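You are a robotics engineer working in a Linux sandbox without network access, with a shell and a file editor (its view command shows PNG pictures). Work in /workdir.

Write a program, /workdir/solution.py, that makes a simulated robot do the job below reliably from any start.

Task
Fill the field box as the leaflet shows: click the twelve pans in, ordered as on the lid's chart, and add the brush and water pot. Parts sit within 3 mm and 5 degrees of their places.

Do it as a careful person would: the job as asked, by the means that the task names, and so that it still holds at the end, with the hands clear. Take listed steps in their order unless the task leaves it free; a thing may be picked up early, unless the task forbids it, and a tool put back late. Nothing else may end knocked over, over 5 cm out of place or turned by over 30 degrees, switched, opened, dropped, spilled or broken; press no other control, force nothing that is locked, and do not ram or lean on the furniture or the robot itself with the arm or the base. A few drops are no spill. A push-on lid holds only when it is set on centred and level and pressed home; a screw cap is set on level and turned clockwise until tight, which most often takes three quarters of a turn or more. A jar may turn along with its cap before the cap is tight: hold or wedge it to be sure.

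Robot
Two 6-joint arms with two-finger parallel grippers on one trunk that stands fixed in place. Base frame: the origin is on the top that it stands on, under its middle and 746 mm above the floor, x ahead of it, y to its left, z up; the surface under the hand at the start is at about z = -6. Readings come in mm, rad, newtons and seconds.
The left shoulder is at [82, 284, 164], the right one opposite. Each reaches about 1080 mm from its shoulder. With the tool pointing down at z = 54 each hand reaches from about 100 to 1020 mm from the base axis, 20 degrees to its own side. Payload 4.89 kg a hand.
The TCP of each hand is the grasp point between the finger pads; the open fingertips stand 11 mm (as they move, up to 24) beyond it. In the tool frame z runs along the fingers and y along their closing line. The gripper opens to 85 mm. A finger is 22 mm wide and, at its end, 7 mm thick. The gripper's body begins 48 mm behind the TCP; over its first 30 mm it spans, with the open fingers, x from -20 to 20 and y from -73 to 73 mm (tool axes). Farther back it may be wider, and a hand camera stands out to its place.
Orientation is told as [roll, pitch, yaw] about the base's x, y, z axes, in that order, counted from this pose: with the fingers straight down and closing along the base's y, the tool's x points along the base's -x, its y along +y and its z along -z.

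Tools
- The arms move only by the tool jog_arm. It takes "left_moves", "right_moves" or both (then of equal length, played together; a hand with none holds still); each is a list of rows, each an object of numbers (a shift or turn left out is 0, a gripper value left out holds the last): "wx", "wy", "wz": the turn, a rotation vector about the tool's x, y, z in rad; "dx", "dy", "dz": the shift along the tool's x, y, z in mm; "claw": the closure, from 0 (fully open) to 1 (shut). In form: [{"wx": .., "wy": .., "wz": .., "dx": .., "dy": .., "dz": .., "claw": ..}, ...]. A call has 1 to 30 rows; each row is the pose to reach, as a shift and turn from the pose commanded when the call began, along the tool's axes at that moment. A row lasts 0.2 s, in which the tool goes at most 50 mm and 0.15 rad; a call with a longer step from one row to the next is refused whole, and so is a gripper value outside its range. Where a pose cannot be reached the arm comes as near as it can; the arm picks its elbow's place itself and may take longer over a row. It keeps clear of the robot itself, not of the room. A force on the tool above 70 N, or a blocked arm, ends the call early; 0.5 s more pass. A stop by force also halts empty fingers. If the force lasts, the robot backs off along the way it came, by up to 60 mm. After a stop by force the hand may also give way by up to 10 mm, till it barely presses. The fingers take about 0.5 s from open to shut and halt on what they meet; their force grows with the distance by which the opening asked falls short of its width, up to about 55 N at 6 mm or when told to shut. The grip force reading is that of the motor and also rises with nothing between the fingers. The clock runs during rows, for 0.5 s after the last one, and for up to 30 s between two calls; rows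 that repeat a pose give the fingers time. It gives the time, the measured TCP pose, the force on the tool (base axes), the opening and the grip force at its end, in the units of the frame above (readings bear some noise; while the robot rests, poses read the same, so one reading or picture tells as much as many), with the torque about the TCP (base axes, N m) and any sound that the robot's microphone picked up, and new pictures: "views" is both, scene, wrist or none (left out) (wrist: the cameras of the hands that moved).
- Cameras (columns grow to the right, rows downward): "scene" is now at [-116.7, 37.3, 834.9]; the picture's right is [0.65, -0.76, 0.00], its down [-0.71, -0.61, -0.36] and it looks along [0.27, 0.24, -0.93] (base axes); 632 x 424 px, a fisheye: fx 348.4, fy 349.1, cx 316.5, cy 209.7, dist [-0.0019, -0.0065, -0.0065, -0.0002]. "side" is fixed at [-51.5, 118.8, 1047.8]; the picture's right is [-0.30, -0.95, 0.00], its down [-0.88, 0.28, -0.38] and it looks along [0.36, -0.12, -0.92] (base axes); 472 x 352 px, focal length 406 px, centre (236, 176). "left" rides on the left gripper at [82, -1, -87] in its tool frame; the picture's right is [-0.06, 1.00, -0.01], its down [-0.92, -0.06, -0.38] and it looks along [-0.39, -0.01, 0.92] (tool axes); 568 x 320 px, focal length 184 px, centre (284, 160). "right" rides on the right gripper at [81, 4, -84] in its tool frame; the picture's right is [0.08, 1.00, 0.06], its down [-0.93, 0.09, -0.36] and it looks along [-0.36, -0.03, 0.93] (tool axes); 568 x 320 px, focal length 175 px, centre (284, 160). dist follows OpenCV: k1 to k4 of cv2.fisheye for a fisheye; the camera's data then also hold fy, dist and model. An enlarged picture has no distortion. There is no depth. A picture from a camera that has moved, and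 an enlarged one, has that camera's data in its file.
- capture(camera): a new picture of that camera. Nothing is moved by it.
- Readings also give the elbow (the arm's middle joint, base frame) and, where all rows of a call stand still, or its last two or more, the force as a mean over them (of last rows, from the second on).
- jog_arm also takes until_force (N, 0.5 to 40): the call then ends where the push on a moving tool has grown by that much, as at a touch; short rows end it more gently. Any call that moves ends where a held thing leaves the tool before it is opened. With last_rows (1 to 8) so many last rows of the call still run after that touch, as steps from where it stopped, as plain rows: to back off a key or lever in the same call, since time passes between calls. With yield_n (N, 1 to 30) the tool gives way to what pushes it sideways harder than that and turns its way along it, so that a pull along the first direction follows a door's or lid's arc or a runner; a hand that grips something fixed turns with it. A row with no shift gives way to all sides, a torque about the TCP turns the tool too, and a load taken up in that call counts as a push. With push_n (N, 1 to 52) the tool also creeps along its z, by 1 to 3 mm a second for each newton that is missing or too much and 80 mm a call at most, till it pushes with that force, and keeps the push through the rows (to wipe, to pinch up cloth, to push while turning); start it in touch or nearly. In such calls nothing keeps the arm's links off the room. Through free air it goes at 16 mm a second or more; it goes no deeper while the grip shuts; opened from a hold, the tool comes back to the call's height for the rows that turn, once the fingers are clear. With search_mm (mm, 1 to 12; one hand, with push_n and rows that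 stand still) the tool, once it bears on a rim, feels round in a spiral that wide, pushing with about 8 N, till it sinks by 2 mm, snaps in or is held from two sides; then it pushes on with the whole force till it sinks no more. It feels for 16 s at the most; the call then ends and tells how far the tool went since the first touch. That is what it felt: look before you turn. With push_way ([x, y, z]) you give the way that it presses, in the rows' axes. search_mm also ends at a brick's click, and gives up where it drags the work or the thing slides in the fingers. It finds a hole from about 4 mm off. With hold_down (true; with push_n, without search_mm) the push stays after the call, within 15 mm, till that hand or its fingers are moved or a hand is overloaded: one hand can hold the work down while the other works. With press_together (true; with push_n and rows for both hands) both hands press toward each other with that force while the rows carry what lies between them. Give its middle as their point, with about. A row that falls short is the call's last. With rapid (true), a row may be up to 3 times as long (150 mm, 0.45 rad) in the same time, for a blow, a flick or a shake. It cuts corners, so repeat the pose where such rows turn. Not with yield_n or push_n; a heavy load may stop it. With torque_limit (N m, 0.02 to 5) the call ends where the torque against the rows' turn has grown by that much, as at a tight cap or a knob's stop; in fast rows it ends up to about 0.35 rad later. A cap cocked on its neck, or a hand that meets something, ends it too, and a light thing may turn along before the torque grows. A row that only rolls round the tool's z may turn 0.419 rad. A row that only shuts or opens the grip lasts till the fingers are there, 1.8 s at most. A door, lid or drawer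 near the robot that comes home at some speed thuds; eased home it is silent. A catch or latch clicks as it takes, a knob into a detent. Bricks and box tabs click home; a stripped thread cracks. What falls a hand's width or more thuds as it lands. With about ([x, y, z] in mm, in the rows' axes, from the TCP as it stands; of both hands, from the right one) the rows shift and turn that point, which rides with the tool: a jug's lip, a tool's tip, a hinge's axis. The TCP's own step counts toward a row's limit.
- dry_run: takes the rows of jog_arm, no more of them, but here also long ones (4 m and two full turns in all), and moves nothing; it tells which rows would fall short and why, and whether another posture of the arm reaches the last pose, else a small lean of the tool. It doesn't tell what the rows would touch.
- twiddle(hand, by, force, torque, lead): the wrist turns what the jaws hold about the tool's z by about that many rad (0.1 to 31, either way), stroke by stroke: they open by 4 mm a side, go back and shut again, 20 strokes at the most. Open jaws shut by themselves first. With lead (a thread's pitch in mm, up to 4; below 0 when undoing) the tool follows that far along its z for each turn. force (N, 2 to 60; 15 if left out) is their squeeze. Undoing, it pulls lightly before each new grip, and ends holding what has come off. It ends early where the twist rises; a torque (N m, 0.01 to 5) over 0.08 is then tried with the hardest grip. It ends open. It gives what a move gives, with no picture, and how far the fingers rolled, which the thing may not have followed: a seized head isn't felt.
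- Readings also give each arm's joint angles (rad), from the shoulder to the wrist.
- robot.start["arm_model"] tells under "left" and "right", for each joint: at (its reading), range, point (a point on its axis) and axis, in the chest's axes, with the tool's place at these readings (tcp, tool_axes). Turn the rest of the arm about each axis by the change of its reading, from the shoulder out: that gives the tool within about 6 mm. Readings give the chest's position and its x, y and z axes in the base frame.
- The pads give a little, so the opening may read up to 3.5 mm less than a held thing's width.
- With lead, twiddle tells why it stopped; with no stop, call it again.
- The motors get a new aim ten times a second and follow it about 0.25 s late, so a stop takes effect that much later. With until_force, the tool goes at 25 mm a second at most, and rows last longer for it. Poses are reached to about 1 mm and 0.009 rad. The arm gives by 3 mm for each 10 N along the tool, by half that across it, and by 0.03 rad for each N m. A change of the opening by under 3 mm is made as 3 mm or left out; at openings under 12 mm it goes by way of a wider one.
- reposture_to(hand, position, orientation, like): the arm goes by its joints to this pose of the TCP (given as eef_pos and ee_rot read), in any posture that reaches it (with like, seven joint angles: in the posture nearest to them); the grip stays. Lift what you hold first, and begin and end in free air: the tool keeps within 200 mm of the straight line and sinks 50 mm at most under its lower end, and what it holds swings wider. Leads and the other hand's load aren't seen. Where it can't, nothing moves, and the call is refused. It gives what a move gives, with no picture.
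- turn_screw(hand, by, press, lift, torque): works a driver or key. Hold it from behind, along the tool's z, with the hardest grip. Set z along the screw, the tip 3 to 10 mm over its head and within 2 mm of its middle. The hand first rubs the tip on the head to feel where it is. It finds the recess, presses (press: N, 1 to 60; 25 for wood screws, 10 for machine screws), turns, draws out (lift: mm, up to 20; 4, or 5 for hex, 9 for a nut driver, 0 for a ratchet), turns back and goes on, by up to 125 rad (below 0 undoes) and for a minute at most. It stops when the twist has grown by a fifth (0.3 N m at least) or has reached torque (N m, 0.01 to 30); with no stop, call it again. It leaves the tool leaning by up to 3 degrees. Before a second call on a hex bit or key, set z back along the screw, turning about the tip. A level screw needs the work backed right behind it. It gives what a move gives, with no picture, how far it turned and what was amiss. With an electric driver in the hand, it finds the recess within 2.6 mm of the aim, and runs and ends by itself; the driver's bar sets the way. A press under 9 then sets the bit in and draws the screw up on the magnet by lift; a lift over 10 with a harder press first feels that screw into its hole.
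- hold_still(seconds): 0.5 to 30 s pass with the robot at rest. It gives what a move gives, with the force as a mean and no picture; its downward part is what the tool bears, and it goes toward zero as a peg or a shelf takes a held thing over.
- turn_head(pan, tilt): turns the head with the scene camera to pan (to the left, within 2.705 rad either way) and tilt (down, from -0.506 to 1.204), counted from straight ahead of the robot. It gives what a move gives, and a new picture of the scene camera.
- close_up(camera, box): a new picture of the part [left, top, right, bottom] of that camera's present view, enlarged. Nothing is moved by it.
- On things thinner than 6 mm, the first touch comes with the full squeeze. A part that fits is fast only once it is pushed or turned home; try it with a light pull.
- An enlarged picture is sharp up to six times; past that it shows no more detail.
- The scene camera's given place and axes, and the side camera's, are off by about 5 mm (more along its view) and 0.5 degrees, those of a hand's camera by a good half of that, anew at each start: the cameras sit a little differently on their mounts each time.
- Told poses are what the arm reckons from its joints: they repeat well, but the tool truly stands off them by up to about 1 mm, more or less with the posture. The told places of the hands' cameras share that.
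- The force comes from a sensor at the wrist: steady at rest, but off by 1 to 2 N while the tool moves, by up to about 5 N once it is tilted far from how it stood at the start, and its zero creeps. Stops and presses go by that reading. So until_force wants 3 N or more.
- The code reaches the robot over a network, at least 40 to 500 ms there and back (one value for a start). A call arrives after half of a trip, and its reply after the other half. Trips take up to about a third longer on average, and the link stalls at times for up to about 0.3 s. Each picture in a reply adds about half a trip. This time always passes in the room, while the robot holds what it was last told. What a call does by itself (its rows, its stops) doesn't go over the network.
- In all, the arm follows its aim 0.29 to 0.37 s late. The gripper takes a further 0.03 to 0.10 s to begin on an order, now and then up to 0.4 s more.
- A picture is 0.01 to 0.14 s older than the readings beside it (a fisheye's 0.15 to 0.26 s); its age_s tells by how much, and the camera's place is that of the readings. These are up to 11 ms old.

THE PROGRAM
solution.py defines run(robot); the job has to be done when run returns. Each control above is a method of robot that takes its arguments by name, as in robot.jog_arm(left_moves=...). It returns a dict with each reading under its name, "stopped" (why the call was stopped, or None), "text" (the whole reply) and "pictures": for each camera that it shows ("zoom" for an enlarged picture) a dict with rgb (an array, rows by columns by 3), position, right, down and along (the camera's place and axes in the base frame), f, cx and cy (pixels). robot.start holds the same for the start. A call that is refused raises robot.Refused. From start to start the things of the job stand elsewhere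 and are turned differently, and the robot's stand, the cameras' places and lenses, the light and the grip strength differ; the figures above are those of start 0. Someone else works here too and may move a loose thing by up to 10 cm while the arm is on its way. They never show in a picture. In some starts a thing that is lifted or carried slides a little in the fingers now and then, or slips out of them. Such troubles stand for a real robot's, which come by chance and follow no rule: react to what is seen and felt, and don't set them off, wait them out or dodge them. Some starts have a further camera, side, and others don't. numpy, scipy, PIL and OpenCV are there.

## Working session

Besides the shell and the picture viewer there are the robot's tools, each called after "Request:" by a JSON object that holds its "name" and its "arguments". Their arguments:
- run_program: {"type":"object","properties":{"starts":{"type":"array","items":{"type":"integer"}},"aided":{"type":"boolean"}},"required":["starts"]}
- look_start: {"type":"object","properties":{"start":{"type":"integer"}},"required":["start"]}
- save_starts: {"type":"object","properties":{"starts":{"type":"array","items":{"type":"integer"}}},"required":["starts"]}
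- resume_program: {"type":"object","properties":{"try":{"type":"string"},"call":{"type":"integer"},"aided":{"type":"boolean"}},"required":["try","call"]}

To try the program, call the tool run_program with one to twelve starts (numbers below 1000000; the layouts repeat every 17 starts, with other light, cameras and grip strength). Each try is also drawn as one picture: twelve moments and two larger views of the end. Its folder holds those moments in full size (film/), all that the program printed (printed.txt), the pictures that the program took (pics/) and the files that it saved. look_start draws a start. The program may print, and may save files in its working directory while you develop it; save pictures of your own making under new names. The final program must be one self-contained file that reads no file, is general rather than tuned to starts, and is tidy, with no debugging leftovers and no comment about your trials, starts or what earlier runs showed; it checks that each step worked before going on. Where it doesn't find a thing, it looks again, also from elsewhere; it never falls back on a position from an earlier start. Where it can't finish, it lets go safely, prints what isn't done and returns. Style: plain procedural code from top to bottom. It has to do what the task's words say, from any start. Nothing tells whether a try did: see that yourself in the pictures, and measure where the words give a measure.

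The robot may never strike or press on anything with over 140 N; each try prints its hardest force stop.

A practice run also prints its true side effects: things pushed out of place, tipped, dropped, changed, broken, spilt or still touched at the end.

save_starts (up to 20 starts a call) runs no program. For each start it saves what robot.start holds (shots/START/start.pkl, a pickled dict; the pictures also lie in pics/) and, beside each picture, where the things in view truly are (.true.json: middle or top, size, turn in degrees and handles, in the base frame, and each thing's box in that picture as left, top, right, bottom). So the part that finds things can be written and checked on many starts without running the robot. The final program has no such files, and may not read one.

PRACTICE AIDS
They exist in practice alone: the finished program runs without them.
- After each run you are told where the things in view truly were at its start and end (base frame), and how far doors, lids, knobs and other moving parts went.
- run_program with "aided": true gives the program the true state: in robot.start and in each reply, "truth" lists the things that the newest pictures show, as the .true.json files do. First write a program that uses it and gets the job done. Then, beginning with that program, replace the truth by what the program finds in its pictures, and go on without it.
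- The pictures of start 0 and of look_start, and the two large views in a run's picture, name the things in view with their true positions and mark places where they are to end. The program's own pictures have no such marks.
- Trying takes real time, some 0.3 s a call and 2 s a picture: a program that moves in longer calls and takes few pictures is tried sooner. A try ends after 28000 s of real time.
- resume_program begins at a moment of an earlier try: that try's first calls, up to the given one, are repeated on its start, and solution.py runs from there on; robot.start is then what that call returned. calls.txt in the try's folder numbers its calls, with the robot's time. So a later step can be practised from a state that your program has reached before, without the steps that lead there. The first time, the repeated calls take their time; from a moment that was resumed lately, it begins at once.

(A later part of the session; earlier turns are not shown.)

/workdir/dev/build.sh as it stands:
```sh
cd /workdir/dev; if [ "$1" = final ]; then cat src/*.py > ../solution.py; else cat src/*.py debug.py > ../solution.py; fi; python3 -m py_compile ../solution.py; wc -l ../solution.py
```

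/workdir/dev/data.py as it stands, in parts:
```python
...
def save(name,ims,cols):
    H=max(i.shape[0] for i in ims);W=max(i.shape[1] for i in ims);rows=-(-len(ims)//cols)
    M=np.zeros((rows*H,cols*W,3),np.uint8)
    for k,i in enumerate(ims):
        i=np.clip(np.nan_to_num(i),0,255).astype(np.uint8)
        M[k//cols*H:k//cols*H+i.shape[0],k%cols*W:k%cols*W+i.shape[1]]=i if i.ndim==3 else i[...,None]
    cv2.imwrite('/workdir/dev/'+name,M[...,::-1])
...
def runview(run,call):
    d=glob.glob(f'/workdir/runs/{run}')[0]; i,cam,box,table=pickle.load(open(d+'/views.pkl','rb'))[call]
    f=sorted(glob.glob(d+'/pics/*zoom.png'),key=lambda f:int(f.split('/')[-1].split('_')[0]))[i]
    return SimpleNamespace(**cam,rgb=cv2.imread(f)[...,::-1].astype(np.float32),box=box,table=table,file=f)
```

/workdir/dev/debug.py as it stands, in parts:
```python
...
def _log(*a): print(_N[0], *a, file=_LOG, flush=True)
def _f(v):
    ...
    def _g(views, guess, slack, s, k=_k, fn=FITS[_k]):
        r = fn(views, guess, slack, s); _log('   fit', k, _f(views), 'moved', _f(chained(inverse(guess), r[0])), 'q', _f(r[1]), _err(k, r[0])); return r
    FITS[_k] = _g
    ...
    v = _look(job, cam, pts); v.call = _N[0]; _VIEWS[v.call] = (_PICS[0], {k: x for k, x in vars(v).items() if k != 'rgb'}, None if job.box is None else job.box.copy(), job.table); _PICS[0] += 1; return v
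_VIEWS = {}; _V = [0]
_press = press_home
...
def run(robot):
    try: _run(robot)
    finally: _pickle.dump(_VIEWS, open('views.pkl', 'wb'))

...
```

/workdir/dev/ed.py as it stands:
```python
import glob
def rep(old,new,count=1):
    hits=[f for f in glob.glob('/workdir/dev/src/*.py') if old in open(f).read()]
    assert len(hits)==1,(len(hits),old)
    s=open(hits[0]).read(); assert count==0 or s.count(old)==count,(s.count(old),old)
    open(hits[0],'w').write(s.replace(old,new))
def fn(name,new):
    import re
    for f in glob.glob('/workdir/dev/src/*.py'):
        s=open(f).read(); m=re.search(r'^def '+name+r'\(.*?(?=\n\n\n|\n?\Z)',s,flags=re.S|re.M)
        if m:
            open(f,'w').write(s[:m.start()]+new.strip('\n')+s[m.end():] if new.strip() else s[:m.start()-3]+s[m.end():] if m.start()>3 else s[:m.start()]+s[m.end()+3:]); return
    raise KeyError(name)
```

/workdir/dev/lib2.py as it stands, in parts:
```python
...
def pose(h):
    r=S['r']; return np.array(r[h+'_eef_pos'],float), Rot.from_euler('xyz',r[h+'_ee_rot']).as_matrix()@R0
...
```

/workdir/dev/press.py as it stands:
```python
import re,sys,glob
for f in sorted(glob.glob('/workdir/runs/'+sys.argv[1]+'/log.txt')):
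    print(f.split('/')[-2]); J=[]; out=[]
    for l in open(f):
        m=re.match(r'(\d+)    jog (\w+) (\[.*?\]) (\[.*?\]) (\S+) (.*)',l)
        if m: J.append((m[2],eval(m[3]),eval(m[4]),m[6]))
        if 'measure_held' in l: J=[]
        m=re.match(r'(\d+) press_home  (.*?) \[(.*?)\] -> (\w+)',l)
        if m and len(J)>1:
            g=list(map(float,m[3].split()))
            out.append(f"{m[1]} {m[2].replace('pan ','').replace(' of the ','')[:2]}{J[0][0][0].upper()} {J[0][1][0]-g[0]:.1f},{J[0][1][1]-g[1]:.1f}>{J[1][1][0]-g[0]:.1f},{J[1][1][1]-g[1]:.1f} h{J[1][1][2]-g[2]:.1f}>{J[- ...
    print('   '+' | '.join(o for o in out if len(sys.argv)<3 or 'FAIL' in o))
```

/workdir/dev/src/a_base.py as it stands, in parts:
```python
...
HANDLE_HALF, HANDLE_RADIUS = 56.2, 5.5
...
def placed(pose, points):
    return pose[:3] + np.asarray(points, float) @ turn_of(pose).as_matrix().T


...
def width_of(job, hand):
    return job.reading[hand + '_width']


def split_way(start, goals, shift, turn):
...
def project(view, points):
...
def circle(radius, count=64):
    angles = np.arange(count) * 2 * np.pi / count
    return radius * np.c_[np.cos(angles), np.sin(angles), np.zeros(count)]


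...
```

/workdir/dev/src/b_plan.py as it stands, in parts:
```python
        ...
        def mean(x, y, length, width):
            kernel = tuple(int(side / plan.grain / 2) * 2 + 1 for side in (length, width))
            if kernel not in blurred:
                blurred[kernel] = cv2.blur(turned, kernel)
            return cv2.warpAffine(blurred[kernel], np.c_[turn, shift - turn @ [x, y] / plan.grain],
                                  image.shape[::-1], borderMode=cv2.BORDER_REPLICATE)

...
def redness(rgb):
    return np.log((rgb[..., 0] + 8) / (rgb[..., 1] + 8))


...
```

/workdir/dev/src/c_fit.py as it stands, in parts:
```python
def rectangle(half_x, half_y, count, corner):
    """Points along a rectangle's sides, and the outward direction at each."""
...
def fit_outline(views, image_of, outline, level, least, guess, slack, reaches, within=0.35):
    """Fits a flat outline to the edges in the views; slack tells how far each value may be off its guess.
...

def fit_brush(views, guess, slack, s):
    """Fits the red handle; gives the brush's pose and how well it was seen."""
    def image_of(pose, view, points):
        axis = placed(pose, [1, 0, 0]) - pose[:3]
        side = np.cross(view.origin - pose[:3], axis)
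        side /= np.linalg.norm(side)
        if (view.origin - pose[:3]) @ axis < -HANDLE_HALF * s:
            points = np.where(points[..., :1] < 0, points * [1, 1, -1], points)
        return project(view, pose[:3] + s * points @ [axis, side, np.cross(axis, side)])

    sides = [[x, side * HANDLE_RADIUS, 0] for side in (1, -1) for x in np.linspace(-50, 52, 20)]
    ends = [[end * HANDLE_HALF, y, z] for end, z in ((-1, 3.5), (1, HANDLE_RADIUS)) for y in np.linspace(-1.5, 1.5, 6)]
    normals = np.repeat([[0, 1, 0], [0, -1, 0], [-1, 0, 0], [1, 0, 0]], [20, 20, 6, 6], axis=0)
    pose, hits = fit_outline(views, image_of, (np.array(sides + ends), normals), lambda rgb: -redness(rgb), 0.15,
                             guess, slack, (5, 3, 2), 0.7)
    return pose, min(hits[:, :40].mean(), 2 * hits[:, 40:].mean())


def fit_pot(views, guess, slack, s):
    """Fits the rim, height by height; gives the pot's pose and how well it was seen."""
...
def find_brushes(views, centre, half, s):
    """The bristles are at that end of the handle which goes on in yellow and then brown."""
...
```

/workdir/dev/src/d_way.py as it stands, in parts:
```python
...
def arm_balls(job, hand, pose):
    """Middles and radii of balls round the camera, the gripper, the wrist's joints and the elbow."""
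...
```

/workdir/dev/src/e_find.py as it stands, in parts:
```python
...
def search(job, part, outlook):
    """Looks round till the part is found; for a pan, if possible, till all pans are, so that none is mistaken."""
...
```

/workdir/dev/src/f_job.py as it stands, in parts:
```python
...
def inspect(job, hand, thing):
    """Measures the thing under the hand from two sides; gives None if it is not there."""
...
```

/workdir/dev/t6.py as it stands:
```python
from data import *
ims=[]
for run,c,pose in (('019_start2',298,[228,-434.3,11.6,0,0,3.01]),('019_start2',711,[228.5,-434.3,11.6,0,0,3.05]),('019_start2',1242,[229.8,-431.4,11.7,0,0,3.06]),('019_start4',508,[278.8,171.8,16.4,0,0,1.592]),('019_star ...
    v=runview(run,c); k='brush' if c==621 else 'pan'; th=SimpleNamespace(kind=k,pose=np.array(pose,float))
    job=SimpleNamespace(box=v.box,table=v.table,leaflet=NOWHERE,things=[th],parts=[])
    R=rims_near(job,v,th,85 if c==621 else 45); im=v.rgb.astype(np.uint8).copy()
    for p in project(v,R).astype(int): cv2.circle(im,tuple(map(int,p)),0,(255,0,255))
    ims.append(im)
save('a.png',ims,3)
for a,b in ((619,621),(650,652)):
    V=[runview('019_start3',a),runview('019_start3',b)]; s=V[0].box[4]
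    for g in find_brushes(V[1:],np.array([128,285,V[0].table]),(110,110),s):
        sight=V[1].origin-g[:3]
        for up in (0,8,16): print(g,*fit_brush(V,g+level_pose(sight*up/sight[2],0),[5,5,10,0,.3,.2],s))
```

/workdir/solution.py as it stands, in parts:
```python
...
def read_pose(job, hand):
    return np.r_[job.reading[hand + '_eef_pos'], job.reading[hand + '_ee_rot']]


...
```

View /workdir/dev/a.png

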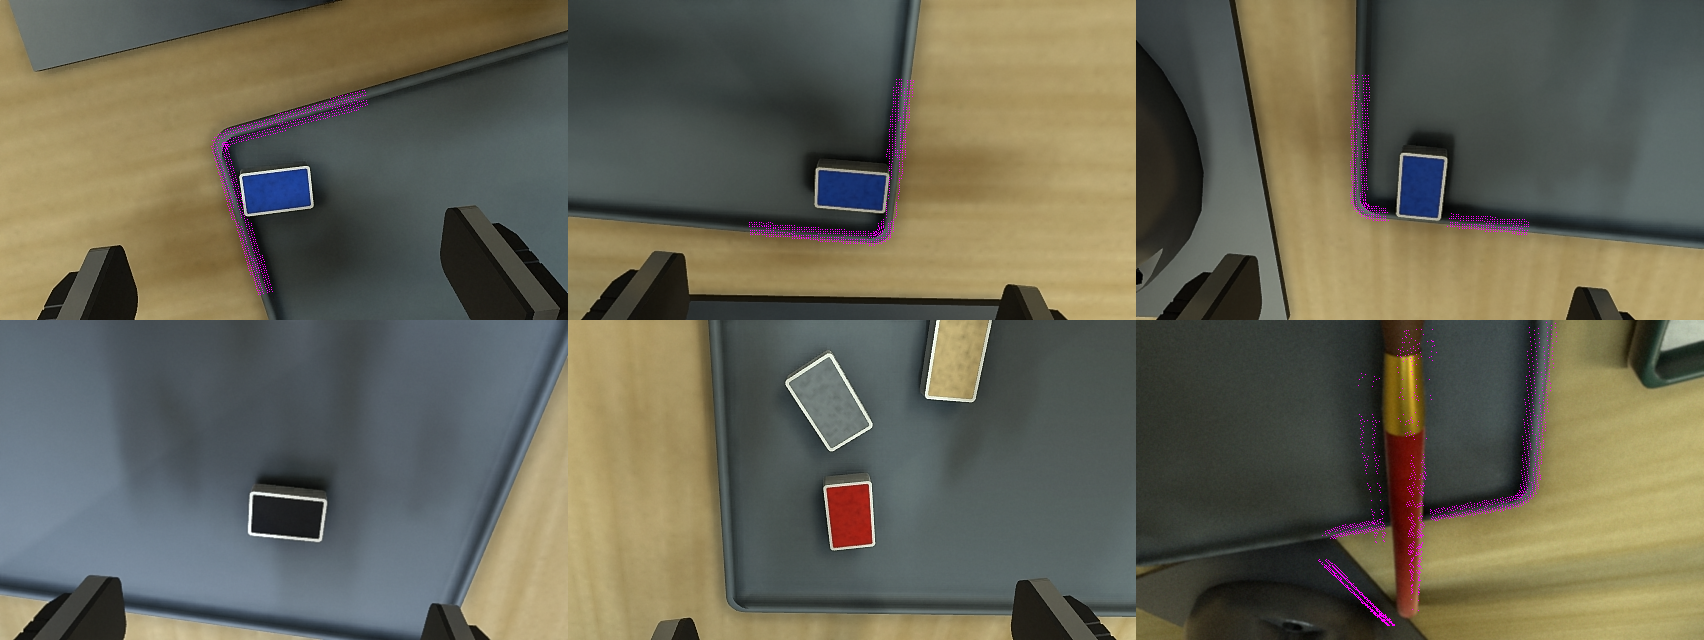

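```bash
cd /workdir/dev; cat > t7.py <<'E'
from data import *
ims=[]
for a,b in ((619,621),):
    V=[runview('019_start3',a),runview('019_start3',b)]; s=V[0].box[4]
    g=find_brushes(V[1:],np.array([128,285,V[0].table]),(110,110),s)[0]
    p,q=fit_brush(V,g,[5,5,10,0,.3,.2],s); print(p,q,[v.origin for v in V])
    for v in V:
        im=v.rgb.astype(np.uint8).copy(); print(fit_brush([v],p,[5,5,1,0,.3,.2],s))
        for x in project(v,placed(p,s*rectangle(56.2,5.5,20,0)[0])).astype(int): cv2.circle(im,tuple(map(int,x)),1,(0,255,0),-1)
        ims.append(im)
save('a.png',ims,2)
E
python3 t7.py
```

```text
[135.7  282.18  13.18   0.    -0.     5.88] 0.425 [array([252.53, 274.61, 107.79]), array([235.23, 233.7 , 107.89])]
(array([135.06, 281.34,  13.17,   0.  ,  -0.01,   5.88]), np.float64(0.275))
(array([135.43, 282.76,  13.06,   0.  ,   0.01,   5.87]), np.float64(0.475))
```

View /workdir/dev/a.png

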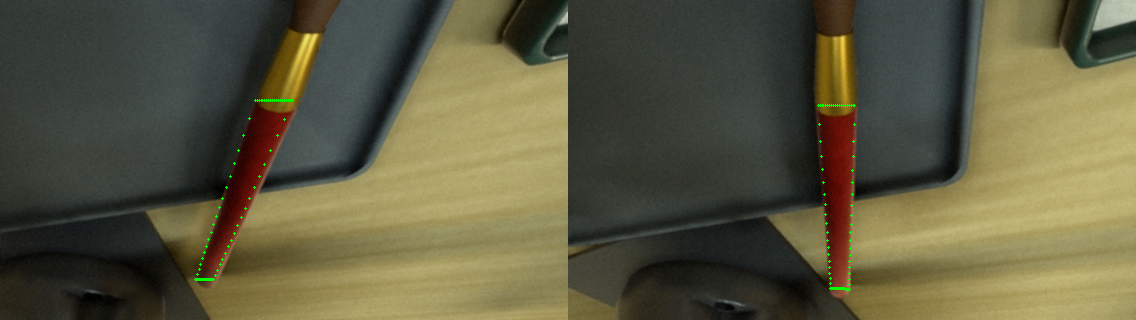

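```bash
cd /workdir/dev; cat > /tmp/p3.py <<'E'
import sys,glob,re; sys.path.insert(0,'/workdir/dev')
from ed import *
fn('fit_brush','''
def fit_brush(views, guess, slack, s):
    """Fits the red handle, which its sheen makes look thinner; gives the brush's pose and how well it was seen."""
    def image_of(values, view, points):
        axis = placed(values, [1, 0, 0]) - values[:3]
        side = np.cross(view.origin - values[:3], axis)
        side /= np.linalg.norm(side)
        if (view.origin - values[:3]) @ axis < -HANDLE_HALF * s:
            points = np.where(points[..., :1] < 0, points * [1, 1, -1], points)
        points = points * (1 - (values[6] + values[7] * points[..., :1] / HANDLE_HALF) * [0, 1, 0])
        return project(view, values[:3] + s * points @ [axis, side, np.cross(axis, side)])

    sides = [[x, side * HANDLE_RADIUS, 0] for side in (1, -1) for x in np.linspace(-50, 52, 20)]
    ends = [[end * HANDLE_HALF, y, z] for end, z in ((-1, 3.5), (1, HANDLE_RADIUS)) for y in np.linspace(-1.5, 1.5, 6)]
    normals = np.repeat([[0, 1, 0], [0, -1, 0], [-1, 0, 0], [1, 0, 0]], [20, 20, 6, 6], axis=0)
    values, hits = fit_outline(views, image_of, (np.array(sides + ends), normals), lambda rgb: -redness(rgb), 0.15,
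                               np.r_[guess, 0.05, 0], np.r_[slack, 0.15, 0.1], (5, 3, 2), 0.7)
    return values[:6], min(hits[:, :40].mean(), 3 * hits[:, 40:].mean())
''')
E
python3 /tmp/p3.py; python3 t6.py; sh build.sh
```

```text
[127.53 286.16   4.38   0.     0.     5.86] [135.89 282.39  15.96   0.     0.03   5.87] 0.575
[127.53 286.16   4.38   0.     0.     5.86] [135.88 282.51  16.21   0.     0.04   5.87] 0.6
[127.53 286.16   4.38   0.     0.     5.86] [135.99 282.34  15.91   0.     0.03   5.87] 0.5875
[128.48 285.74   4.38   0.     0.     5.86] [136.17 282.57  15.73   0.     0.03   5.87] 0.5875
[128.48 285.74   4.38   0.     0.     5.86] [136.32 282.46  15.65   0.     0.03   5.87] 0.5625
[128.48 285.74   4.38   0.     0.     5.86] [136.35 282.52  15.96   0.     0.03   5.87] 0.55
1212 ../solution.py
```

```bash
cd /workdir/dev; python3 - <<'E'
s=open('debug.py').read()
s=s.replace("r = fn(views, guess, slack, s); _log(","r = fn(views, guess, slack, s); _FITS.append((k, [v.call for v in views], guess, slack, s, r, dict(_T))); _log(")
s=s.replace("_VIEWS = {}; _V","_FITS = []; _VIEWS = {}; _V")
s=s.replace("finally: _pickle.dump(_VIEWS, open('views.pkl', 'wb'))","finally: _pickle.dump(_VIEWS, open('views.pkl', 'wb')); _pickle.dump(_FITS, open('fits.pkl', 'wb'))")
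open('debug.py','w').write(s)
E
cat > t8.py <<'E'
from data import *
import data
red=data.redness
for run,a,b in (('019_start3',619,621),('019_start3',650,652)):
    V=[runview(run,a),runview(run,b)]; s=V[0].box[4]
    g=find_brushes(V[1:],np.array([128,285,V[0].table]),(110,110),s)[0]
    for clip in (9,1.2,1,.8,.6):
        data.redness=lambda rgb: np.minimum(red(rgb),clip)
        print(clip,*fit_brush(V,g,[5,5,10,0,.3,.2],s))
    data.redness=red
E
python3 t8.py
```

```text
9 [135.89 282.39  15.96   0.     0.03   5.87] 0.575
1.2 [136.14 282.32  16.18   0.     0.03   5.87] 0.675
1 [136.32 282.31  16.3    0.     0.02   5.87] 0.725
0.8 [136.4  282.24  15.98   0.     0.02   5.87] 0.8125
0.6 [136.27 282.22  15.98   0.     0.02   5.87] 0.8125
9 [136.17 282.57  15.73   0.     0.03   5.87] 0.5875
1.2 [136.77 282.33  16.17   0.     0.02   5.87] 0.725
1 [137.05 282.16  16.19   0.     0.01   5.87] 0.8125
0.8 [137.14 282.04  15.83   0.     0.     5.87] 0.8375
0.6 [136.91 282.18  15.92   0.     0.01   5.87] 0.8
```

```bash
cd /workdir/dev; python3 - <<'E'
from ed import *
rep('''(np.array(sides + ends), normals), lambda rgb: -redness(rgb), 0.15,
''','''(np.array(sides + ends), normals),
                               lambda rgb: -np.minimum(redness(rgb), 0.8), 0.15,
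''')
E
sh build.sh
cat > sm.py <<'E'
import re,sys,glob
# one-line summary of unusual events per run
for f in sorted(glob.glob('/workdir/runs/'+sys.argv[1]+'/log.txt'),key=lambda f:int(re.search(r'start(\d+)',f)[1])):
    L=open(f).read().split('\n'); ev=[]
    for l in L:
        n=l.split(' ')[0]
        if 'LOST' in l: ev.append(n+':LOST')
        elif ' STOP ' in l and 'held thing left' not in l: ev.append(n+':STOP')
        elif re.search(r'press_home.*-> False',l): ev.append(n+':press')
        elif re.search(r' inspect.*-> None',l): ev.append(n+':gone')
        elif re.search(r'measure_held.*-> False',l): ev.append(n+':held')
        elif re.search(r'sight_box.*-> None',l): ev.append(n+':sight')
        elif re.search(r'calibrate.*-> False',l): ev.append(n+':cal')
        elif re.search(r' check .*False',l): ev.append(n+':check')
        elif 'MISSED' in l: ev.append(n+':miss')
        elif '> set_down' in l: ev.append('r')
    print(f.split('/')[-2],L[-2].split(' ')[0],*ev)
E
cat >> debug.py <<'E'
_pick = pick_up
def pick_up(job, *a):
    n = len(job.missed); r = _pick(job, *a)
    if len(job.missed) > n: _log('MISSED')
    return r
_let = let_go
def let_go(job, hand, *a):
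    _log('   let_go width', width_of(job, hand)); return _let(job, hand, *a)
E
sh build.sh
```

```text
1213 ../solution.py
1221 ../solution.py
```

Request:
{"name": "run_program", "arguments": {"starts": [2,3,5,6,7,8,9,10], "aided": true}}

```text
start 2: the program crashed; ended at 0 s after 0 calls; force stops 0; side effects: none; picture: runs/023_start2/film.png
truly, at the start (base frame, mm): field box middle [299.0, -109.0, 5.0], turned -90.0 degrees; travel brush middle [331.0, 266.0, 14.0], turned 145.0 degrees; steel water pot middle [71.0, -109.0, 12.0], turned -59.0 degrees; primrose paint pan middle [471.0, -218.0, 1.0], turned -1.0 degrees; marigold paint pan middle [372.0, 165.0, 6.0], turned 79.0 degrees; vermilion paint pan middle [355.0, -292.0, 7.0], turned 12.0 degrees; magenta paint pan middle [303.0, -267.0, 7.0], turned 42.0 degrees; violet paint pan middle [124.0, -48.0, 1.0], turned -88.0 degrees; cobalt paint pan middle [226.0, -433.0, 7.0], turned -8.0 degrees; turquoise paint pan middle [331.0, 308.0, 1.0], turned -63.0 degrees; leaf green paint pan middle [388.0, 102.0, 6.0], turned -37.0 degrees; buff paint pan middle [327.0, -355.0, 7.0], turned 3.0 degrees; sepia paint pan middle [470.0, 51.0, 1.0], turned 74.0 degrees; slate paint pan middle [367.0, -334.0, 7.0], turned 38.0 degrees; lamp black paint pan middle [160.0, 80.0, 1.0], turned -119.0 degrees; field box leaflet middle [623.0, -77.0, 128.0], turned -85.0 degrees
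truly, at the end (base frame, mm): field box middle [299.0, -109.0, 5.0], turned -90.0 degrees; travel brush middle [331.0, 266.0, 14.0], turned 145.0 degrees; steel water pot middle [71.0, -109.0, 12.0], turned -59.0 degrees; primrose paint pan middle [471.0, -218.0, 1.0], turned -1.0 degrees; marigold paint pan middle [372.0, 165.0, 6.0], turned 79.0 degrees; vermilion paint pan middle [355.0, -292.0, 7.0], turned 12.0 degrees; magenta paint pan middle [303.0, -267.0, 7.0], turned 42.0 degrees; violet paint pan middle [124.0, -48.0, 1.0], turned -88.0 degrees; cobalt paint pan middle [226.0, -433.0, 7.0], turned -8.0 degrees; turquoise paint pan middle [331.0, 308.0, 1.0], turned -63.0 degrees; leaf green paint pan middle [388.0, 102.0, 6.0], turned -37.0 degrees; buff paint pan middle [327.0, -355.0, 7.0], turned 3.0 degrees; sepia paint pan middle [470.0, 51.0, 1.0], turned 74.0 degrees; slate paint pan middle [367.0, -334.0, 7.0], turned 38.0 degrees; lamp black paint pan middle [160.0, 80.0, 1.0], turned -119.0 degrees; field box leaflet middle [623.0, -77.0, 128.0], turned -85.0 degrees
Traceback (most recent call last):
  File "solution.py", line 1185, in run
    try: _run(robot)
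         ~~~~^^^^^^^
  File "solution.py", line 1099, in run
    job = begin(robot)
  File "solution.py", line 1168, in begin
    job = _begin(robot); _J.append(job)
  File "solution.py", line 1089, in begin
    job.pose[hand] = job.pose[hand]
                     ~~~~~~~~^^^^^^
KeyError: 'left'

start 3: the program crashed; ended at 0 s after 0 calls; force stops 0; side effects: none; picture: runs/023_start3/film.png
truly, at the start (base frame, mm): field box middle [220.0, 65.0, 6.0], turned -97.0 degrees; travel brush middle [156.0, 273.0, 16.0], turned -23.0 degrees; steel water pot middle [147.0, -198.0, 20.0], turned -97.0 degrees; primrose paint pan middle [375.0, -79.0, 1.0], turned 7.0 degrees; marigold paint pan middle [235.0, -171.0, 7.0], turned 21.0 degrees; vermilion paint pan middle [299.0, -98.0, 7.0], turned 98.0 degrees; magenta paint pan middle [278.0, 278.0, 8.0], turned 56.0 degrees; violet paint pan middle [334.0, 246.0, 8.0], turned -104.0 degrees; cobalt paint pan middle [220.0, -101.0, 7.0], turned 4.0 degrees; turquoise paint pan middle [45.0, 98.0, 1.0], turned 91.0 degrees; leaf green paint pan middle [296.0, -180.0, 7.0], turned 164.0 degrees; buff paint pan middle [375.0, -137.0, 1.0], turned -43.0 degrees; sepia paint pan middle [431.0, 234.0, 1.0], turned -39.0 degrees; slate paint pan middle [339.0, 286.0, 8.0], turned -65.0 degrees; lamp black paint pan middle [260.0, 470.0, 1.0], turned -124.0 degrees; field box leaflet middle [552.0, 34.0, 128.0], turned -101.0 degrees
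truly, at the end (base frame, mm): field box middle [220.0, 65.0, 6.0], turned -97.0 degrees; travel brush middle [156.0, 273.0, 16.0], turned -23.0 degrees; steel water pot middle [147.0, -198.0, 20.0], turned -97.0 degrees; primrose paint pan middle [375.0, -79.0, 1.0], turned 7.0 degrees; marigold paint pan middle [235.0, -171.0, 7.0], turned 21.0 degrees; vermilion paint pan middle [299.0, -98.0, 7.0], turned 98.0 degrees; magenta paint pan middle [278.0, 278.0, 8.0], turned 56.0 degrees; violet paint pan middle [334.0, 246.0, 8.0], turned -104.0 degrees; cobalt paint pan middle [220.0, -101.0, 7.0], turned 4.0 degrees; turquoise paint pan middle [45.0, 98.0, 1.0], turned 91.0 degrees; leaf green paint pan middle [296.0, -180.0, 7.0], turned 164.0 degrees; buff paint pan middle [375.0, -137.0, 1.0], turned -43.0 degrees; sepia paint pan middle [431.0, 234.0, 1.0], turned -39.0 degrees; slate paint pan middle [339.0, 286.0, 8.0], turned -65.0 degrees; lamp black paint pan middle [260.0, 470.0, 1.0], turned -124.0 degrees; field box leaflet middle [552.0, 34.0, 128.0], turned -101.0 degrees
Traceback (most recent call last):
  File "solution.py", line 1185, in run
    try: _run(robot)
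         ~~~~^^^^^^^
  File "solution.py", line 1099, in run
    job = begin(robot)
  File "solution.py", line 1168, in begin
    job = _begin(robot); _J.append(job)
  File "solution.py", line 1089, in begin
    job.pose[hand] = job.pose[hand]
                     ~~~~~~~~^^^^^^
KeyError: 'left'

start 5: the program crashed; ended at 0 s after 0 calls; force stops 0; side effects: none; picture: runs/023_start5/film.png
truly, at the start (base frame, mm): field box middle [247.0, 109.0, 2.0], turned -86.0 degrees; travel brush middle [155.0, 326.0, 10.0], turned -3.0 degrees; steel water pot middle [322.0, -317.0, 10.0], turned -136.0 degrees; primrose paint pan middle [358.0, -139.0, 4.0], turned 58.0 degrees; marigold paint pan middle [301.0, -81.0, 4.0], turned -98.0 degrees; vermilion paint pan middle [289.0, -168.0, 4.0], turned 92.0 degrees; magenta paint pan middle [274.0, 382.0, 4.0], turned 141.0 degrees; violet paint pan middle [261.0, 516.0, -3.0], turned -37.0 degrees; cobalt paint pan middle [330.0, 321.0, 4.0], turned -73.0 degrees; turquoise paint pan middle [76.0, 95.0, -3.0], turned -55.0 degrees; leaf green paint pan middle [237.0, -81.0, 4.0], turned 57.0 degrees; buff paint pan middle [446.0, -90.0, -3.0], turned 9.0 degrees; sepia paint pan middle [113.0, 149.0, -3.0], turned -24.0 degrees; slate paint pan middle [354.0, -51.0, 4.0], turned -63.0 degrees; lamp black paint pan middle [97.0, 240.0, -3.0], turned 117.0 degrees; field box leaflet middle [575.0, 125.0, 125.0], turned -81.0 degrees
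truly, at the end (base frame, mm): field box middle [247.0, 109.0, 2.0], turned -86.0 degrees; travel brush middle [155.0, 326.0, 10.0], turned -3.0 degrees; steel water pot middle [322.0, -317.0, 10.0], turned -136.0 degrees; primrose paint pan middle [358.0, -139.0, 4.0], turned 58.0 degrees; marigold paint pan middle [301.0, -81.0, 4.0], turned -98.0 degrees; vermilion paint pan middle [289.0, -168.0, 4.0], turned 92.0 degrees; magenta paint pan middle [274.0, 382.0, 4.0], turned 141.0 degrees; violet paint pan middle [261.0, 516.0, -3.0], turned -37.0 degrees; cobalt paint pan middle [330.0, 321.0, 4.0], turned -73.0 degrees; turquoise paint pan middle [76.0, 95.0, -3.0], turned -55.0 degrees; leaf green paint pan middle [237.0, -81.0, 4.0], turned 57.0 degrees; buff paint pan middle [446.0, -90.0, -3.0], turned 9.0 degrees; sepia paint pan middle [113.0, 149.0, -3.0], turned -24.0 degrees; slate paint pan middle [354.0, -51.0, 4.0], turned -63.0 degrees; lamp black paint pan middle [97.0, 240.0, -3.0], turned 117.0 degrees; field box leaflet middle [575.0, 125.0, 125.0], turned -81.0 degrees
Traceback (most recent call last):
  File "solution.py", line 1185, in run
    try: _run(robot)
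         ~~~~^^^^^^^
  File "solution.py", line 1099, in run
    job = begin(robot)
  File "solution.py", line 1168, in begin
    job = _begin(robot); _J.append(job)
  File "solution.py", line 1089, in begin
    job.pose[hand] = job.pose[hand]
                     ~~~~~~~~^^^^^^
KeyError: 'left'

start 6: the program crashed; ended at 0 s after 0 calls; force stops 0; side effects: none; picture: runs/023_start6/film.png
truly, at the start (base frame, mm): field box middle [307.0, 14.0, 3.0], turned -92.0 degrees; travel brush middle [263.0, 369.0, 12.0], turned 68.0 degrees; steel water pot middle [530.0, -242.0, 10.0], turned -130.0 degrees; primrose paint pan middle [413.0, -82.0, -2.0], turned 88.0 degrees; marigold paint pan middle [371.0, -161.0, 5.0], turned -136.0 degrees; vermilion paint pan middle [350.0, 216.0, 4.0], turned 33.0 degrees; magenta paint pan middle [329.0, -183.0, 5.0], turned -6.0 degrees; violet paint pan middle [461.0, 163.0, -2.0], turned -135.0 degrees; cobalt paint pan middle [384.0, -229.0, 5.0], turned 77.0 degrees; turquoise paint pan middle [448.0, 252.0, -2.0], turned 145.0 degrees; leaf green paint pan middle [288.0, 185.0, 4.0], turned 172.0 degrees; buff paint pan middle [328.0, -408.0, -2.0], turned -10.0 degrees; sepia paint pan middle [116.0, 12.0, -2.0], turned 106.0 degrees; slate paint pan middle [290.0, 235.0, 4.0], turned -171.0 degrees; lamp black paint pan middle [293.0, -261.0, 5.0], turned 166.0 degrees; field box leaflet middle [624.0, 67.0, 126.0], turned -83.0 degrees
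truly, at the end (base frame, mm): field box middle [307.0, 14.0, 3.0], turned -92.0 degrees; travel brush middle [263.0, 369.0, 12.0], turned 68.0 degrees; steel water pot middle [530.0, -242.0, 10.0], turned -130.0 degrees; primrose paint pan middle [413.0, -82.0, -2.0], turned 88.0 degrees; marigold paint pan middle [371.0, -161.0, 5.0], turned -136.0 degrees; vermilion paint pan middle [350.0, 216.0, 4.0], turned 33.0 degrees; magenta paint pan middle [329.0, -183.0, 5.0], turned -6.0 degrees; violet paint pan middle [461.0, 163.0, -2.0], turned -135.0 degrees; cobalt paint pan middle [384.0, -229.0, 5.0], turned 77.0 degrees; turquoise paint pan middle [448.0, 252.0, -2.0], turned 145.0 degrees; leaf green paint pan middle [288.0, 185.0, 4.0], turned 172.0 degrees; buff paint pan middle [328.0, -408.0, -2.0], turned -10.0 degrees; sepia paint pan middle [116.0, 12.0, -2.0], turned 106.0 degrees; slate paint pan middle [290.0, 235.0, 4.0], turned -171.0 degrees; lamp black paint pan middle [293.0, -261.0, 5.0], turned 166.0 degrees; field box leaflet middle [624.0, 67.0, 126.0], turned -83.0 degrees
Traceback (most recent call last):
  File "solution.py", line 1185, in run
    try: _run(robot)
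         ~~~~^^^^^^^
  File "solution.py", line 1099, in run
    job = begin(robot)
  File "solution.py", line 1168, in begin
    job = _begin(robot); _J.append(job)
  File "solution.py", line 1089, in begin
    job.pose[hand] = job.pose[hand]
                     ~~~~~~~~^^^^^^
KeyError: 'left'

start 7: the program crashed; ended at 0 s after 0 calls; force stops 0; side effects: none; picture: runs/023_start7/film.png
truly, at the start (base frame, mm): field box middle [302.0, -45.0, 8.0], turned -74.0 degrees; travel brush middle [277.0, 311.0, 16.0], turned 172.0 degrees; steel water pot middle [551.0, -313.0, 14.0], turned -158.0 degrees; primrose paint pan middle [88.0, -125.0, 3.0], turned 99.0 degrees; marigold paint pan middle [335.0, -221.0, 9.0], turned 62.0 degrees; vermilion paint pan middle [259.0, 222.0, 9.0], turned 9.0 degrees; magenta paint pan middle [351.0, 224.0, 9.0], turned -66.0 degrees; violet paint pan middle [172.0, 41.0, 3.0], turned 168.0 degrees; cobalt paint pan middle [394.0, -216.0, 9.0], turned 9.0 degrees; turquoise paint pan middle [460.0, 196.0, 3.0], turned 175.0 degrees; leaf green paint pan middle [323.0, -328.0, 9.0], turned 69.0 degrees; buff paint pan middle [490.0, -171.0, 3.0], turned 175.0 degrees; sepia paint pan middle [353.0, 144.0, 9.0], turned -98.0 degrees; slate paint pan middle [411.0, -298.0, 9.0], turned 6.0 degrees; lamp black paint pan middle [466.0, 137.0, 3.0], turned -167.0 degrees; field box leaflet middle [621.0, -14.0, 131.0], turned -85.0 degrees
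truly, at the end (base frame, mm): field box middle [302.0, -45.0, 8.0], turned -74.0 degrees; travel brush middle [277.0, 311.0, 16.0], turned 172.0 degrees; steel water pot middle [551.0, -313.0, 14.0], turned -158.0 degrees; primrose paint pan middle [88.0, -125.0, 3.0], turned 99.0 degrees; marigold paint pan middle [335.0, -221.0, 9.0], turned 62.0 degrees; vermilion paint pan middle [259.0, 222.0, 9.0], turned 9.0 degrees; magenta paint pan middle [351.0, 224.0, 9.0], turned -66.0 degrees; violet paint pan middle [172.0, 41.0, 3.0], turned 168.0 degrees; cobalt paint pan middle [394.0, -216.0, 9.0], turned 9.0 degrees; turquoise paint pan middle [460.0, 196.0, 3.0], turned 175.0 degrees; leaf green paint pan middle [323.0, -328.0, 9.0], turned 69.0 degrees; buff paint pan middle [490.0, -171.0, 3.0], turned 175.0 degrees; sepia paint pan middle [353.0, 144.0, 9.0], turned -98.0 degrees; slate paint pan middle [411.0, -298.0, 9.0], turned 6.0 degrees; lamp black paint pan middle [466.0, 137.0, 3.0], turned -167.0 degrees; field box leaflet middle [621.0, -14.0, 131.0], turned -85.0 degrees
Traceback (most recent call last):
  File "solution.py", line 1185, in run
    try: _run(robot)
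         ~~~~^^^^^^^
  File "solution.py", line 1099, in run
    job = begin(robot)
  File "solution.py", line 1168, in begin
    job = _begin(robot); _J.append(job)
  File "solution.py", line 1089, in begin
    job.pose[hand] = job.pose[hand]
                     ~~~~~~~~^^^^^^
KeyError: 'left'

start 8: the program crashed; ended at 0 s after 0 calls; force stops 0; side effects: none; picture: runs/023_start8/film.png
truly, at the start (base frame, mm): field box middle [333.0, 42.0, 4.0], turned -95.0 degrees; travel brush middle [194.0, 259.0, 7.0], turned 14.0 degrees; steel water pot middle [349.0, -285.0, 17.0], turned -123.0 degrees; primrose paint pan middle [468.0, -181.0, -1.0], turned -70.0 degrees; marigold paint pan middle [391.0, -175.0, 5.0], turned -56.0 degrees; vermilion paint pan middle [288.0, 322.0, 5.0], turned -31.0 degrees; magenta paint pan middle [369.0, -233.0, 5.0], turned 54.0 degrees; violet paint pan middle [275.0, 475.0, -1.0], turned 157.0 degrees; cobalt paint pan middle [407.0, 235.0, 5.0], turned -95.0 degrees; turquoise paint pan middle [318.0, -220.0, 5.0], turned 83.0 degrees; leaf green paint pan middle [361.0, 245.0, 5.0], turned -111.0 degrees; buff paint pan middle [142.0, -8.0, -1.0], turned -4.0 degrees; sepia paint pan middle [328.0, -159.0, 5.0], turned -120.0 degrees; slate paint pan middle [342.0, 339.0, 5.0], turned -82.0 degrees; lamp black paint pan middle [453.0, 470.0, -1.0], turned -4.0 degrees; field box leaflet middle [657.0, 6.0, 126.0], turned -93.0 degrees
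truly, at the end (base frame, mm): field box middle [333.0, 42.0, 4.0], turned -95.0 degrees; travel brush middle [194.0, 259.0, 7.0], turned 14.0 degrees; steel water pot middle [349.0, -285.0, 17.0], turned -123.0 degrees; primrose paint pan middle [468.0, -181.0, -1.0], turned -70.0 degrees; marigold paint pan middle [391.0, -175.0, 5.0], turned -56.0 degrees; vermilion paint pan middle [288.0, 322.0, 5.0], turned -31.0 degrees; magenta paint pan middle [369.0, -233.0, 5.0], turned 54.0 degrees; violet paint pan middle [275.0, 475.0, -1.0], turned 157.0 degrees; cobalt paint pan middle [407.0, 235.0, 5.0], turned -95.0 degrees; turquoise paint pan middle [318.0, -220.0, 5.0], turned 83.0 degrees; leaf green paint pan middle [361.0, 245.0, 5.0], turned -111.0 degrees; buff paint pan middle [142.0, -8.0, -1.0], turned -4.0 degrees; sepia paint pan middle [328.0, -159.0, 5.0], turned -120.0 degrees; slate paint pan middle [342.0, 339.0, 5.0], turned -82.0 degrees; lamp black paint pan middle [453.0, 470.0, -1.0], turned -4.0 degrees; field box leaflet middle [657.0, 6.0, 126.0], turned -93.0 degrees
Traceback (most recent call last):
  File "solution.py", line 1185, in run
    try: _run(robot)
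         ~~~~^^^^^^^
  File "solution.py", line 1099, in run
    job = begin(robot)
  File "solution.py", line 1168, in begin
    job = _begin(robot); _J.append(job)
  File "solution.py", line 1089, in begin
    job.pose[hand] = job.pose[hand]
                     ~~~~~~~~^^^^^^
KeyError: 'left'

start 9: the program crashed; ended at 0 s after 0 calls; force stops 0; side effects: none; picture: runs/023_start9/film.png
truly, at the start (base frame, mm): field box middle [286.0, -93.0, 3.0], turned -92.0 degrees; travel brush middle [376.0, 295.0, -1.0], turned -37.0 degrees; steel water pot middle [62.0, -62.0, 10.0], turned 83.0 degrees; primrose paint pan middle [448.0, -242.0, -1.0], turned -156.0 degrees; marigold paint pan middle [351.0, -279.0, 5.0], turned 30.0 degrees; vermilion paint pan middle [380.0, 93.0, 4.0], turned 166.0 degrees; magenta paint pan middle [297.0, -266.0, 5.0], turned -54.0 degrees; violet paint pan middle [280.0, 210.0, 4.0], turned 76.0 degrees; cobalt paint pan middle [315.0, -363.0, 5.0], turned 87.0 degrees; turquoise paint pan middle [465.0, 44.0, -1.0], turned 173.0 degrees; leaf green paint pan middle [353.0, 190.0, 4.0], turned 37.0 degrees; buff paint pan middle [551.0, -312.0, -1.0], turned -17.0 degrees; sepia paint pan middle [226.0, 332.0, -1.0], turned 165.0 degrees; slate paint pan middle [339.0, -326.0, 5.0], turned 130.0 degrees; lamp black paint pan middle [131.0, 59.0, -1.0], turned 20.0 degrees; field box leaflet middle [608.0, -65.0, 127.0], turned -93.0 degrees
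truly, at the end (base frame, mm): field box middle [286.0, -93.0, 3.0], turned -92.0 degrees; travel brush middle [376.0, 295.0, -1.0], turned -37.0 degrees; steel water pot middle [62.0, -62.0, 10.0], turned 83.0 degrees; primrose paint pan middle [448.0, -242.0, -1.0], turned -156.0 degrees; marigold paint pan middle [351.0, -279.0, 5.0], turned 30.0 degrees; vermilion paint pan middle [380.0, 93.0, 4.0], turned 166.0 degrees; magenta paint pan middle [297.0, -266.0, 5.0], turned -54.0 degrees; violet paint pan middle [280.0, 210.0, 4.0], turned 76.0 degrees; cobalt paint pan middle [315.0, -363.0, 5.0], turned 87.0 degrees; turquoise paint pan middle [465.0, 44.0, -1.0], turned 173.0 degrees; leaf green paint pan middle [353.0, 190.0, 4.0], turned 37.0 degrees; buff paint pan middle [551.0, -312.0, -1.0], turned -17.0 degrees; sepia paint pan middle [226.0, 332.0, -1.0], turned 165.0 degrees; slate paint pan middle [339.0, -326.0, 5.0], turned 130.0 degrees; lamp black paint pan middle [131.0, 59.0, -1.0], turned 20.0 degrees; field box leaflet middle [608.0, -65.0, 127.0], turned -93.0 degrees
Traceback (most recent call last):
  File "solution.py", line 1185, in run
    try: _run(robot)
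         ~~~~^^^^^^^
  File "solution.py", line 1099, in run
    job = begin(robot)
  File "solution.py", line 1168, in begin
    job = _begin(robot); _J.append(job)
  File "solution.py", line 1089, in begin
    job.pose[hand] = job.pose[hand]
                     ~~~~~~~~^^^^^^
KeyError: 'left'

start 10: the program crashed; ended at 0 s after 0 calls; force stops 0; side effects: none; picture: runs/023_start10/film.png
truly, at the start (base frame, mm): field box middle [309.0, -81.0, 8.0], turned -93.0 degrees; travel brush middle [337.0, 345.0, 4.0], turned -4.0 degrees; steel water pot middle [473.0, -326.0, 15.0], turned 110.0 degrees; primrose paint pan middle [264.0, -391.0, 9.0], turned -120.0 degrees; marigold paint pan middle [299.0, -284.0, 9.0], turned -82.0 degrees; vermilion paint pan middle [256.0, 255.0, 9.0], turned -72.0 degrees; magenta paint pan middle [349.0, 157.0, 9.0], turned 39.0 degrees; violet paint pan middle [461.0, 68.0, 3.0], turned 167.0 degrees; cobalt paint pan middle [326.0, -327.0, 9.0], turned -97.0 degrees; turquoise paint pan middle [226.0, 337.0, 3.0], turned -7.0 degrees; leaf green paint pan middle [396.0, 92.0, 9.0], turned 170.0 degrees; buff paint pan middle [437.0, -167.0, 3.0], turned 13.0 degrees; sepia paint pan middle [216.0, -364.0, 9.0], turned -56.0 degrees; slate paint pan middle [335.0, -259.0, 9.0], turned -69.0 degrees; lamp black paint pan middle [122.0, -20.0, 3.0], turned -146.0 degrees; field box leaflet middle [642.0, -111.0, 131.0], turned -97.0 degrees
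truly, at the end (base frame, mm): field box middle [309.0, -81.0, 8.0], turned -93.0 degrees; travel brush middle [337.0, 345.0, 4.0], turned -4.0 degrees; steel water pot middle [473.0, -326.0, 15.0], turned 110.0 degrees; primrose paint pan middle [264.0, -391.0, 9.0], turned -120.0 degrees; marigold paint pan middle [299.0, -284.0, 9.0], turned -82.0 degrees; vermilion paint pan middle [256.0, 255.0, 9.0], turned -72.0 degrees; magenta paint pan middle [349.0, 157.0, 9.0], turned 39.0 degrees; violet paint pan middle [461.0, 68.0, 3.0], turned 167.0 degrees; cobalt paint pan middle [326.0, -327.0, 9.0], turned -97.0 degrees; turquoise paint pan middle [226.0, 337.0, 3.0], turned -7.0 degrees; leaf green paint pan middle [396.0, 92.0, 9.0], turned 170.0 degrees; buff paint pan middle [437.0, -167.0, 3.0], turned 13.0 degrees; sepia paint pan middle [216.0, -364.0, 9.0], turned -56.0 degrees; slate paint pan middle [335.0, -259.0, 9.0], turned -69.0 degrees; lamp black paint pan middle [122.0, -20.0, 3.0], turned -146.0 degrees; field box leaflet middle [642.0, -111.0, 131.0], turned -97.0 degrees
Traceback (most recent call last):
  File "solution.py", line 1185, in run
    try: _run(robot)
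         ~~~~^^^^^^^
  File "solution.py", line 1099, in run
    job = begin(robot)
  File "solution.py", line 1168, in begin
    job = _begin(robot); _J.append(job)
  File "solution.py", line 1089, in begin
    job.pose[hand] = job.pose[hand]
                     ~~~~~~~~^^^^^^
KeyError: 'left'
```

```bash
cd /workdir/dev; python3 - <<'E'
from ed import *
rep("job.pose[hand] = job.pose[hand]\n","job.pose[hand] = read_pose(job, hand)\n")
E
sh build.sh; python3 -m pyflakes ../solution.py 2>&1 | head -5
```

```text
1221 ../solution.py
python3.13: No module named pyflakes
```

Request:
{"name": "run_program", "arguments": {"starts": [2], "aided": true}}

```text
start 2: the program ran to its end; ended at 930 s after 696 calls; force stops 0; side effects: none; picture: runs/024_start2/film.png
truly, at the start (base frame, mm): field box middle [299.0, -109.0, 5.0], turned -90.0 degrees; travel brush middle [331.0, 266.0, 14.0], turned 145.0 degrees; steel water pot middle [71.0, -109.0, 12.0], turned -59.0 degrees; primrose paint pan middle [471.0, -218.0, 1.0], turned -1.0 degrees; marigold paint pan middle [372.0, 165.0, 6.0], turned 79.0 degrees; vermilion paint pan middle [355.0, -292.0, 7.0], turned 12.0 degrees; magenta paint pan middle [303.0, -267.0, 7.0], turned 42.0 degrees; violet paint pan middle [124.0, -48.0, 1.0], turned -88.0 degrees; cobalt paint pan middle [226.0, -433.0, 7.0], turned -8.0 degrees; turquoise paint pan middle [331.0, 308.0, 1.0], turned -63.0 degrees; leaf green paint pan middle [388.0, 102.0, 6.0], turned -37.0 degrees; buff paint pan middle [327.0, -355.0, 7.0], turned 3.0 degrees; sepia paint pan middle [470.0, 51.0, 1.0], turned 74.0 degrees; slate paint pan middle [367.0, -334.0, 7.0], turned 38.0 degrees; lamp black paint pan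 middle [160.0, 80.0, 1.0], turned -119.0 degrees; field box leaflet middle [623.0, -77.0, 128.0], turned -85.0 degrees
truly, at the end (base frame, mm): field box middle [297.0, -107.0, 5.0], turned -90.0 degrees; travel brush middle [297.0, -83.0, 13.0], turned -90.0 degrees; steel water pot middle [297.0, -191.0, 17.0], turned 32.0 degrees; primrose paint pan middle [326.0, -27.0, 7.0], turned 90.0 degrees; marigold paint pan middle [326.0, -49.0, 7.0], turned -90.0 degrees; vermilion paint pan middle [326.0, -72.0, 7.0], turned 90.0 degrees; magenta paint pan middle [326.0, -94.0, 7.0], turned 90.0 degrees; violet paint pan middle [326.0, -116.0, 7.0], turned -90.0 degrees; cobalt paint pan middle [326.0, -139.0, 7.0], turned 90.0 degrees; turquoise paint pan middle [269.0, -27.0, 7.0], turned -90.0 degrees; leaf green paint pan middle [269.0, -49.0, 7.0], turned 90.0 degrees; buff paint pan middle [269.0, -72.0, 7.0], turned 90.0 degrees; sepia paint pan middle [269.0, -94.0, 7.0], turned 90.0 degrees; slate paint pan middle [269.0, -116.0, 7.0], turned 90.0 degrees; lamp black paint pan middle [269.0, -139.0, 7.0], turned -90.0 degrees; field box leaflet middle [626.0, -77.0, 128.0], turned -86.0 degrees
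truly, parts that move: field box lid turns from 0 (shut) to 180 (open) degrees: 180 at the start, 180 to 180 on the way, 180 at the end
The field box is filled.
```

```bash
cd /workdir; python3 dev/sm.py '024*'; python3 dev/press.py '024*'
```

```text
024_start2 694 r r r r
024_start2
   80 1bR 0.3,-0.1>-0.2,-0.3 h0.5>0.5 F1 | 131 2bL -0.2,0.3>0.2,0.1 h1.8>0.7 F9 | 180 4bR -0.7,-0.3>0.0,-0.1 h2.4>1.2 F10 | 207 3bR 0.6,-0.1>-0.3,-0.7 h0.9>0.9 F1 | 236 5bR -0.1,0.2>0.1,-0.2 h2.2>0.9 F10 | 410 6bR 0.1,0.3>0.1,0.1 h2.5>1.0 F10 | 459 1fL 0.5,-0.1>-0.1,-0.4 h2.4>1.6 F12 | 490 2fL 0.5,0.6>0.2,-0.6 h2.3>1.1 F8 | 517 4fL -0.2,0.5>-0.3,0.5 h1.0>1.0 F0 | 549 3fR -0.2,0.1>0.1,0.0 h2.1>1.1 F16 | 578 5fR -0.4,0.0>0.5,0.2 h2.2>0.9 F11 | 607 6fR 0.2,-1.1>0.1,-0.3 h2.1>1.1 F10 | 636 brL -0.3,0.1>-0.2,-0.3 h0.1>0.1 F1 | 667 waR -0.4,0.1>0.8,0.0 h-0.4>-0.4 F2
```

```bash
cd /workdir; grep -E 'approach' runs/024_start2/log.txt | sed 's/ approach.*\(pan\|brush\|pot\)\[\([-0-9.]* [-0-9.]*\).*-> grip/ \2/' | awk '$2>365' | cut -c1-100; cd dev; cat >> debug.py <<'E'
_move = move; _LEAF = [None]
def move(job, hand, goals, *a, **k):
    P = split_way(job.pose[hand], goals, 25, 0.15)
    G = np.array([(lambda b, r: cdist(b, job.leaflet).min(1) - r)(*arm_balls(job, hand, p)) for p in P])
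    if G.min() < 3: _log('   TIGHT', hand, f'{G.min():.0f} ball', G.min(0).argmin(), _f(P[G.min(1).argmin()]))
    t = _T.get('field box leaflet')
    if t and t['centre'] != _LEAF[0]:
        if _LEAF[0]: _log('LEAFLET MOVED', _LEAF[0], t['centre'])
        _LEAF[0] = t['centre']
    return _move(job, hand, goals, *a, **k)
E
sed -i "s/        elif 'MISSED' in l/        elif 'LEAFLET' in l: ev.append(n+':LEAFLET')\n        elif 'TIGHT' in l and int(l.split()[3])<-5: ev.append(n+':t'+l.split()[3])\n        elif 'MISSED' in l/" sm.py; sh build.sh
```

```text
61 468.3 -218.0 right w28 yaw -0.02 lean 0 slide 0 True  
68 470.5 -218.2 right w28 yaw -0.03 lean 0 slide 0 True  
91 375.6 161.4 left w28 yaw 1.37 lean 0 slide 0 True  
98 372.5 164.1 left w28 yaw 1.39 lean 0.35 slide 0 False  
467 389.8 102.4 left w28 yaw -0.64 lean 0 slide 0 True  
475 389.8 102.2 left w28 yaw 2.50 lean 0 slide 0 True  
498 468.1 48.2 left w28 yaw -1.86 lean 0 slide 0 True  
505 470.5 50.8 left w28 yaw -1.86 lean 0 slide 0 True  
557 368.3 -335.0 right w28 yaw 0.66 lean 0 slide 0 True  
564 366.3 -335.3 right w28 yaw 0.66 lean 0 slide 0 True  
1231 ../solution.py
```

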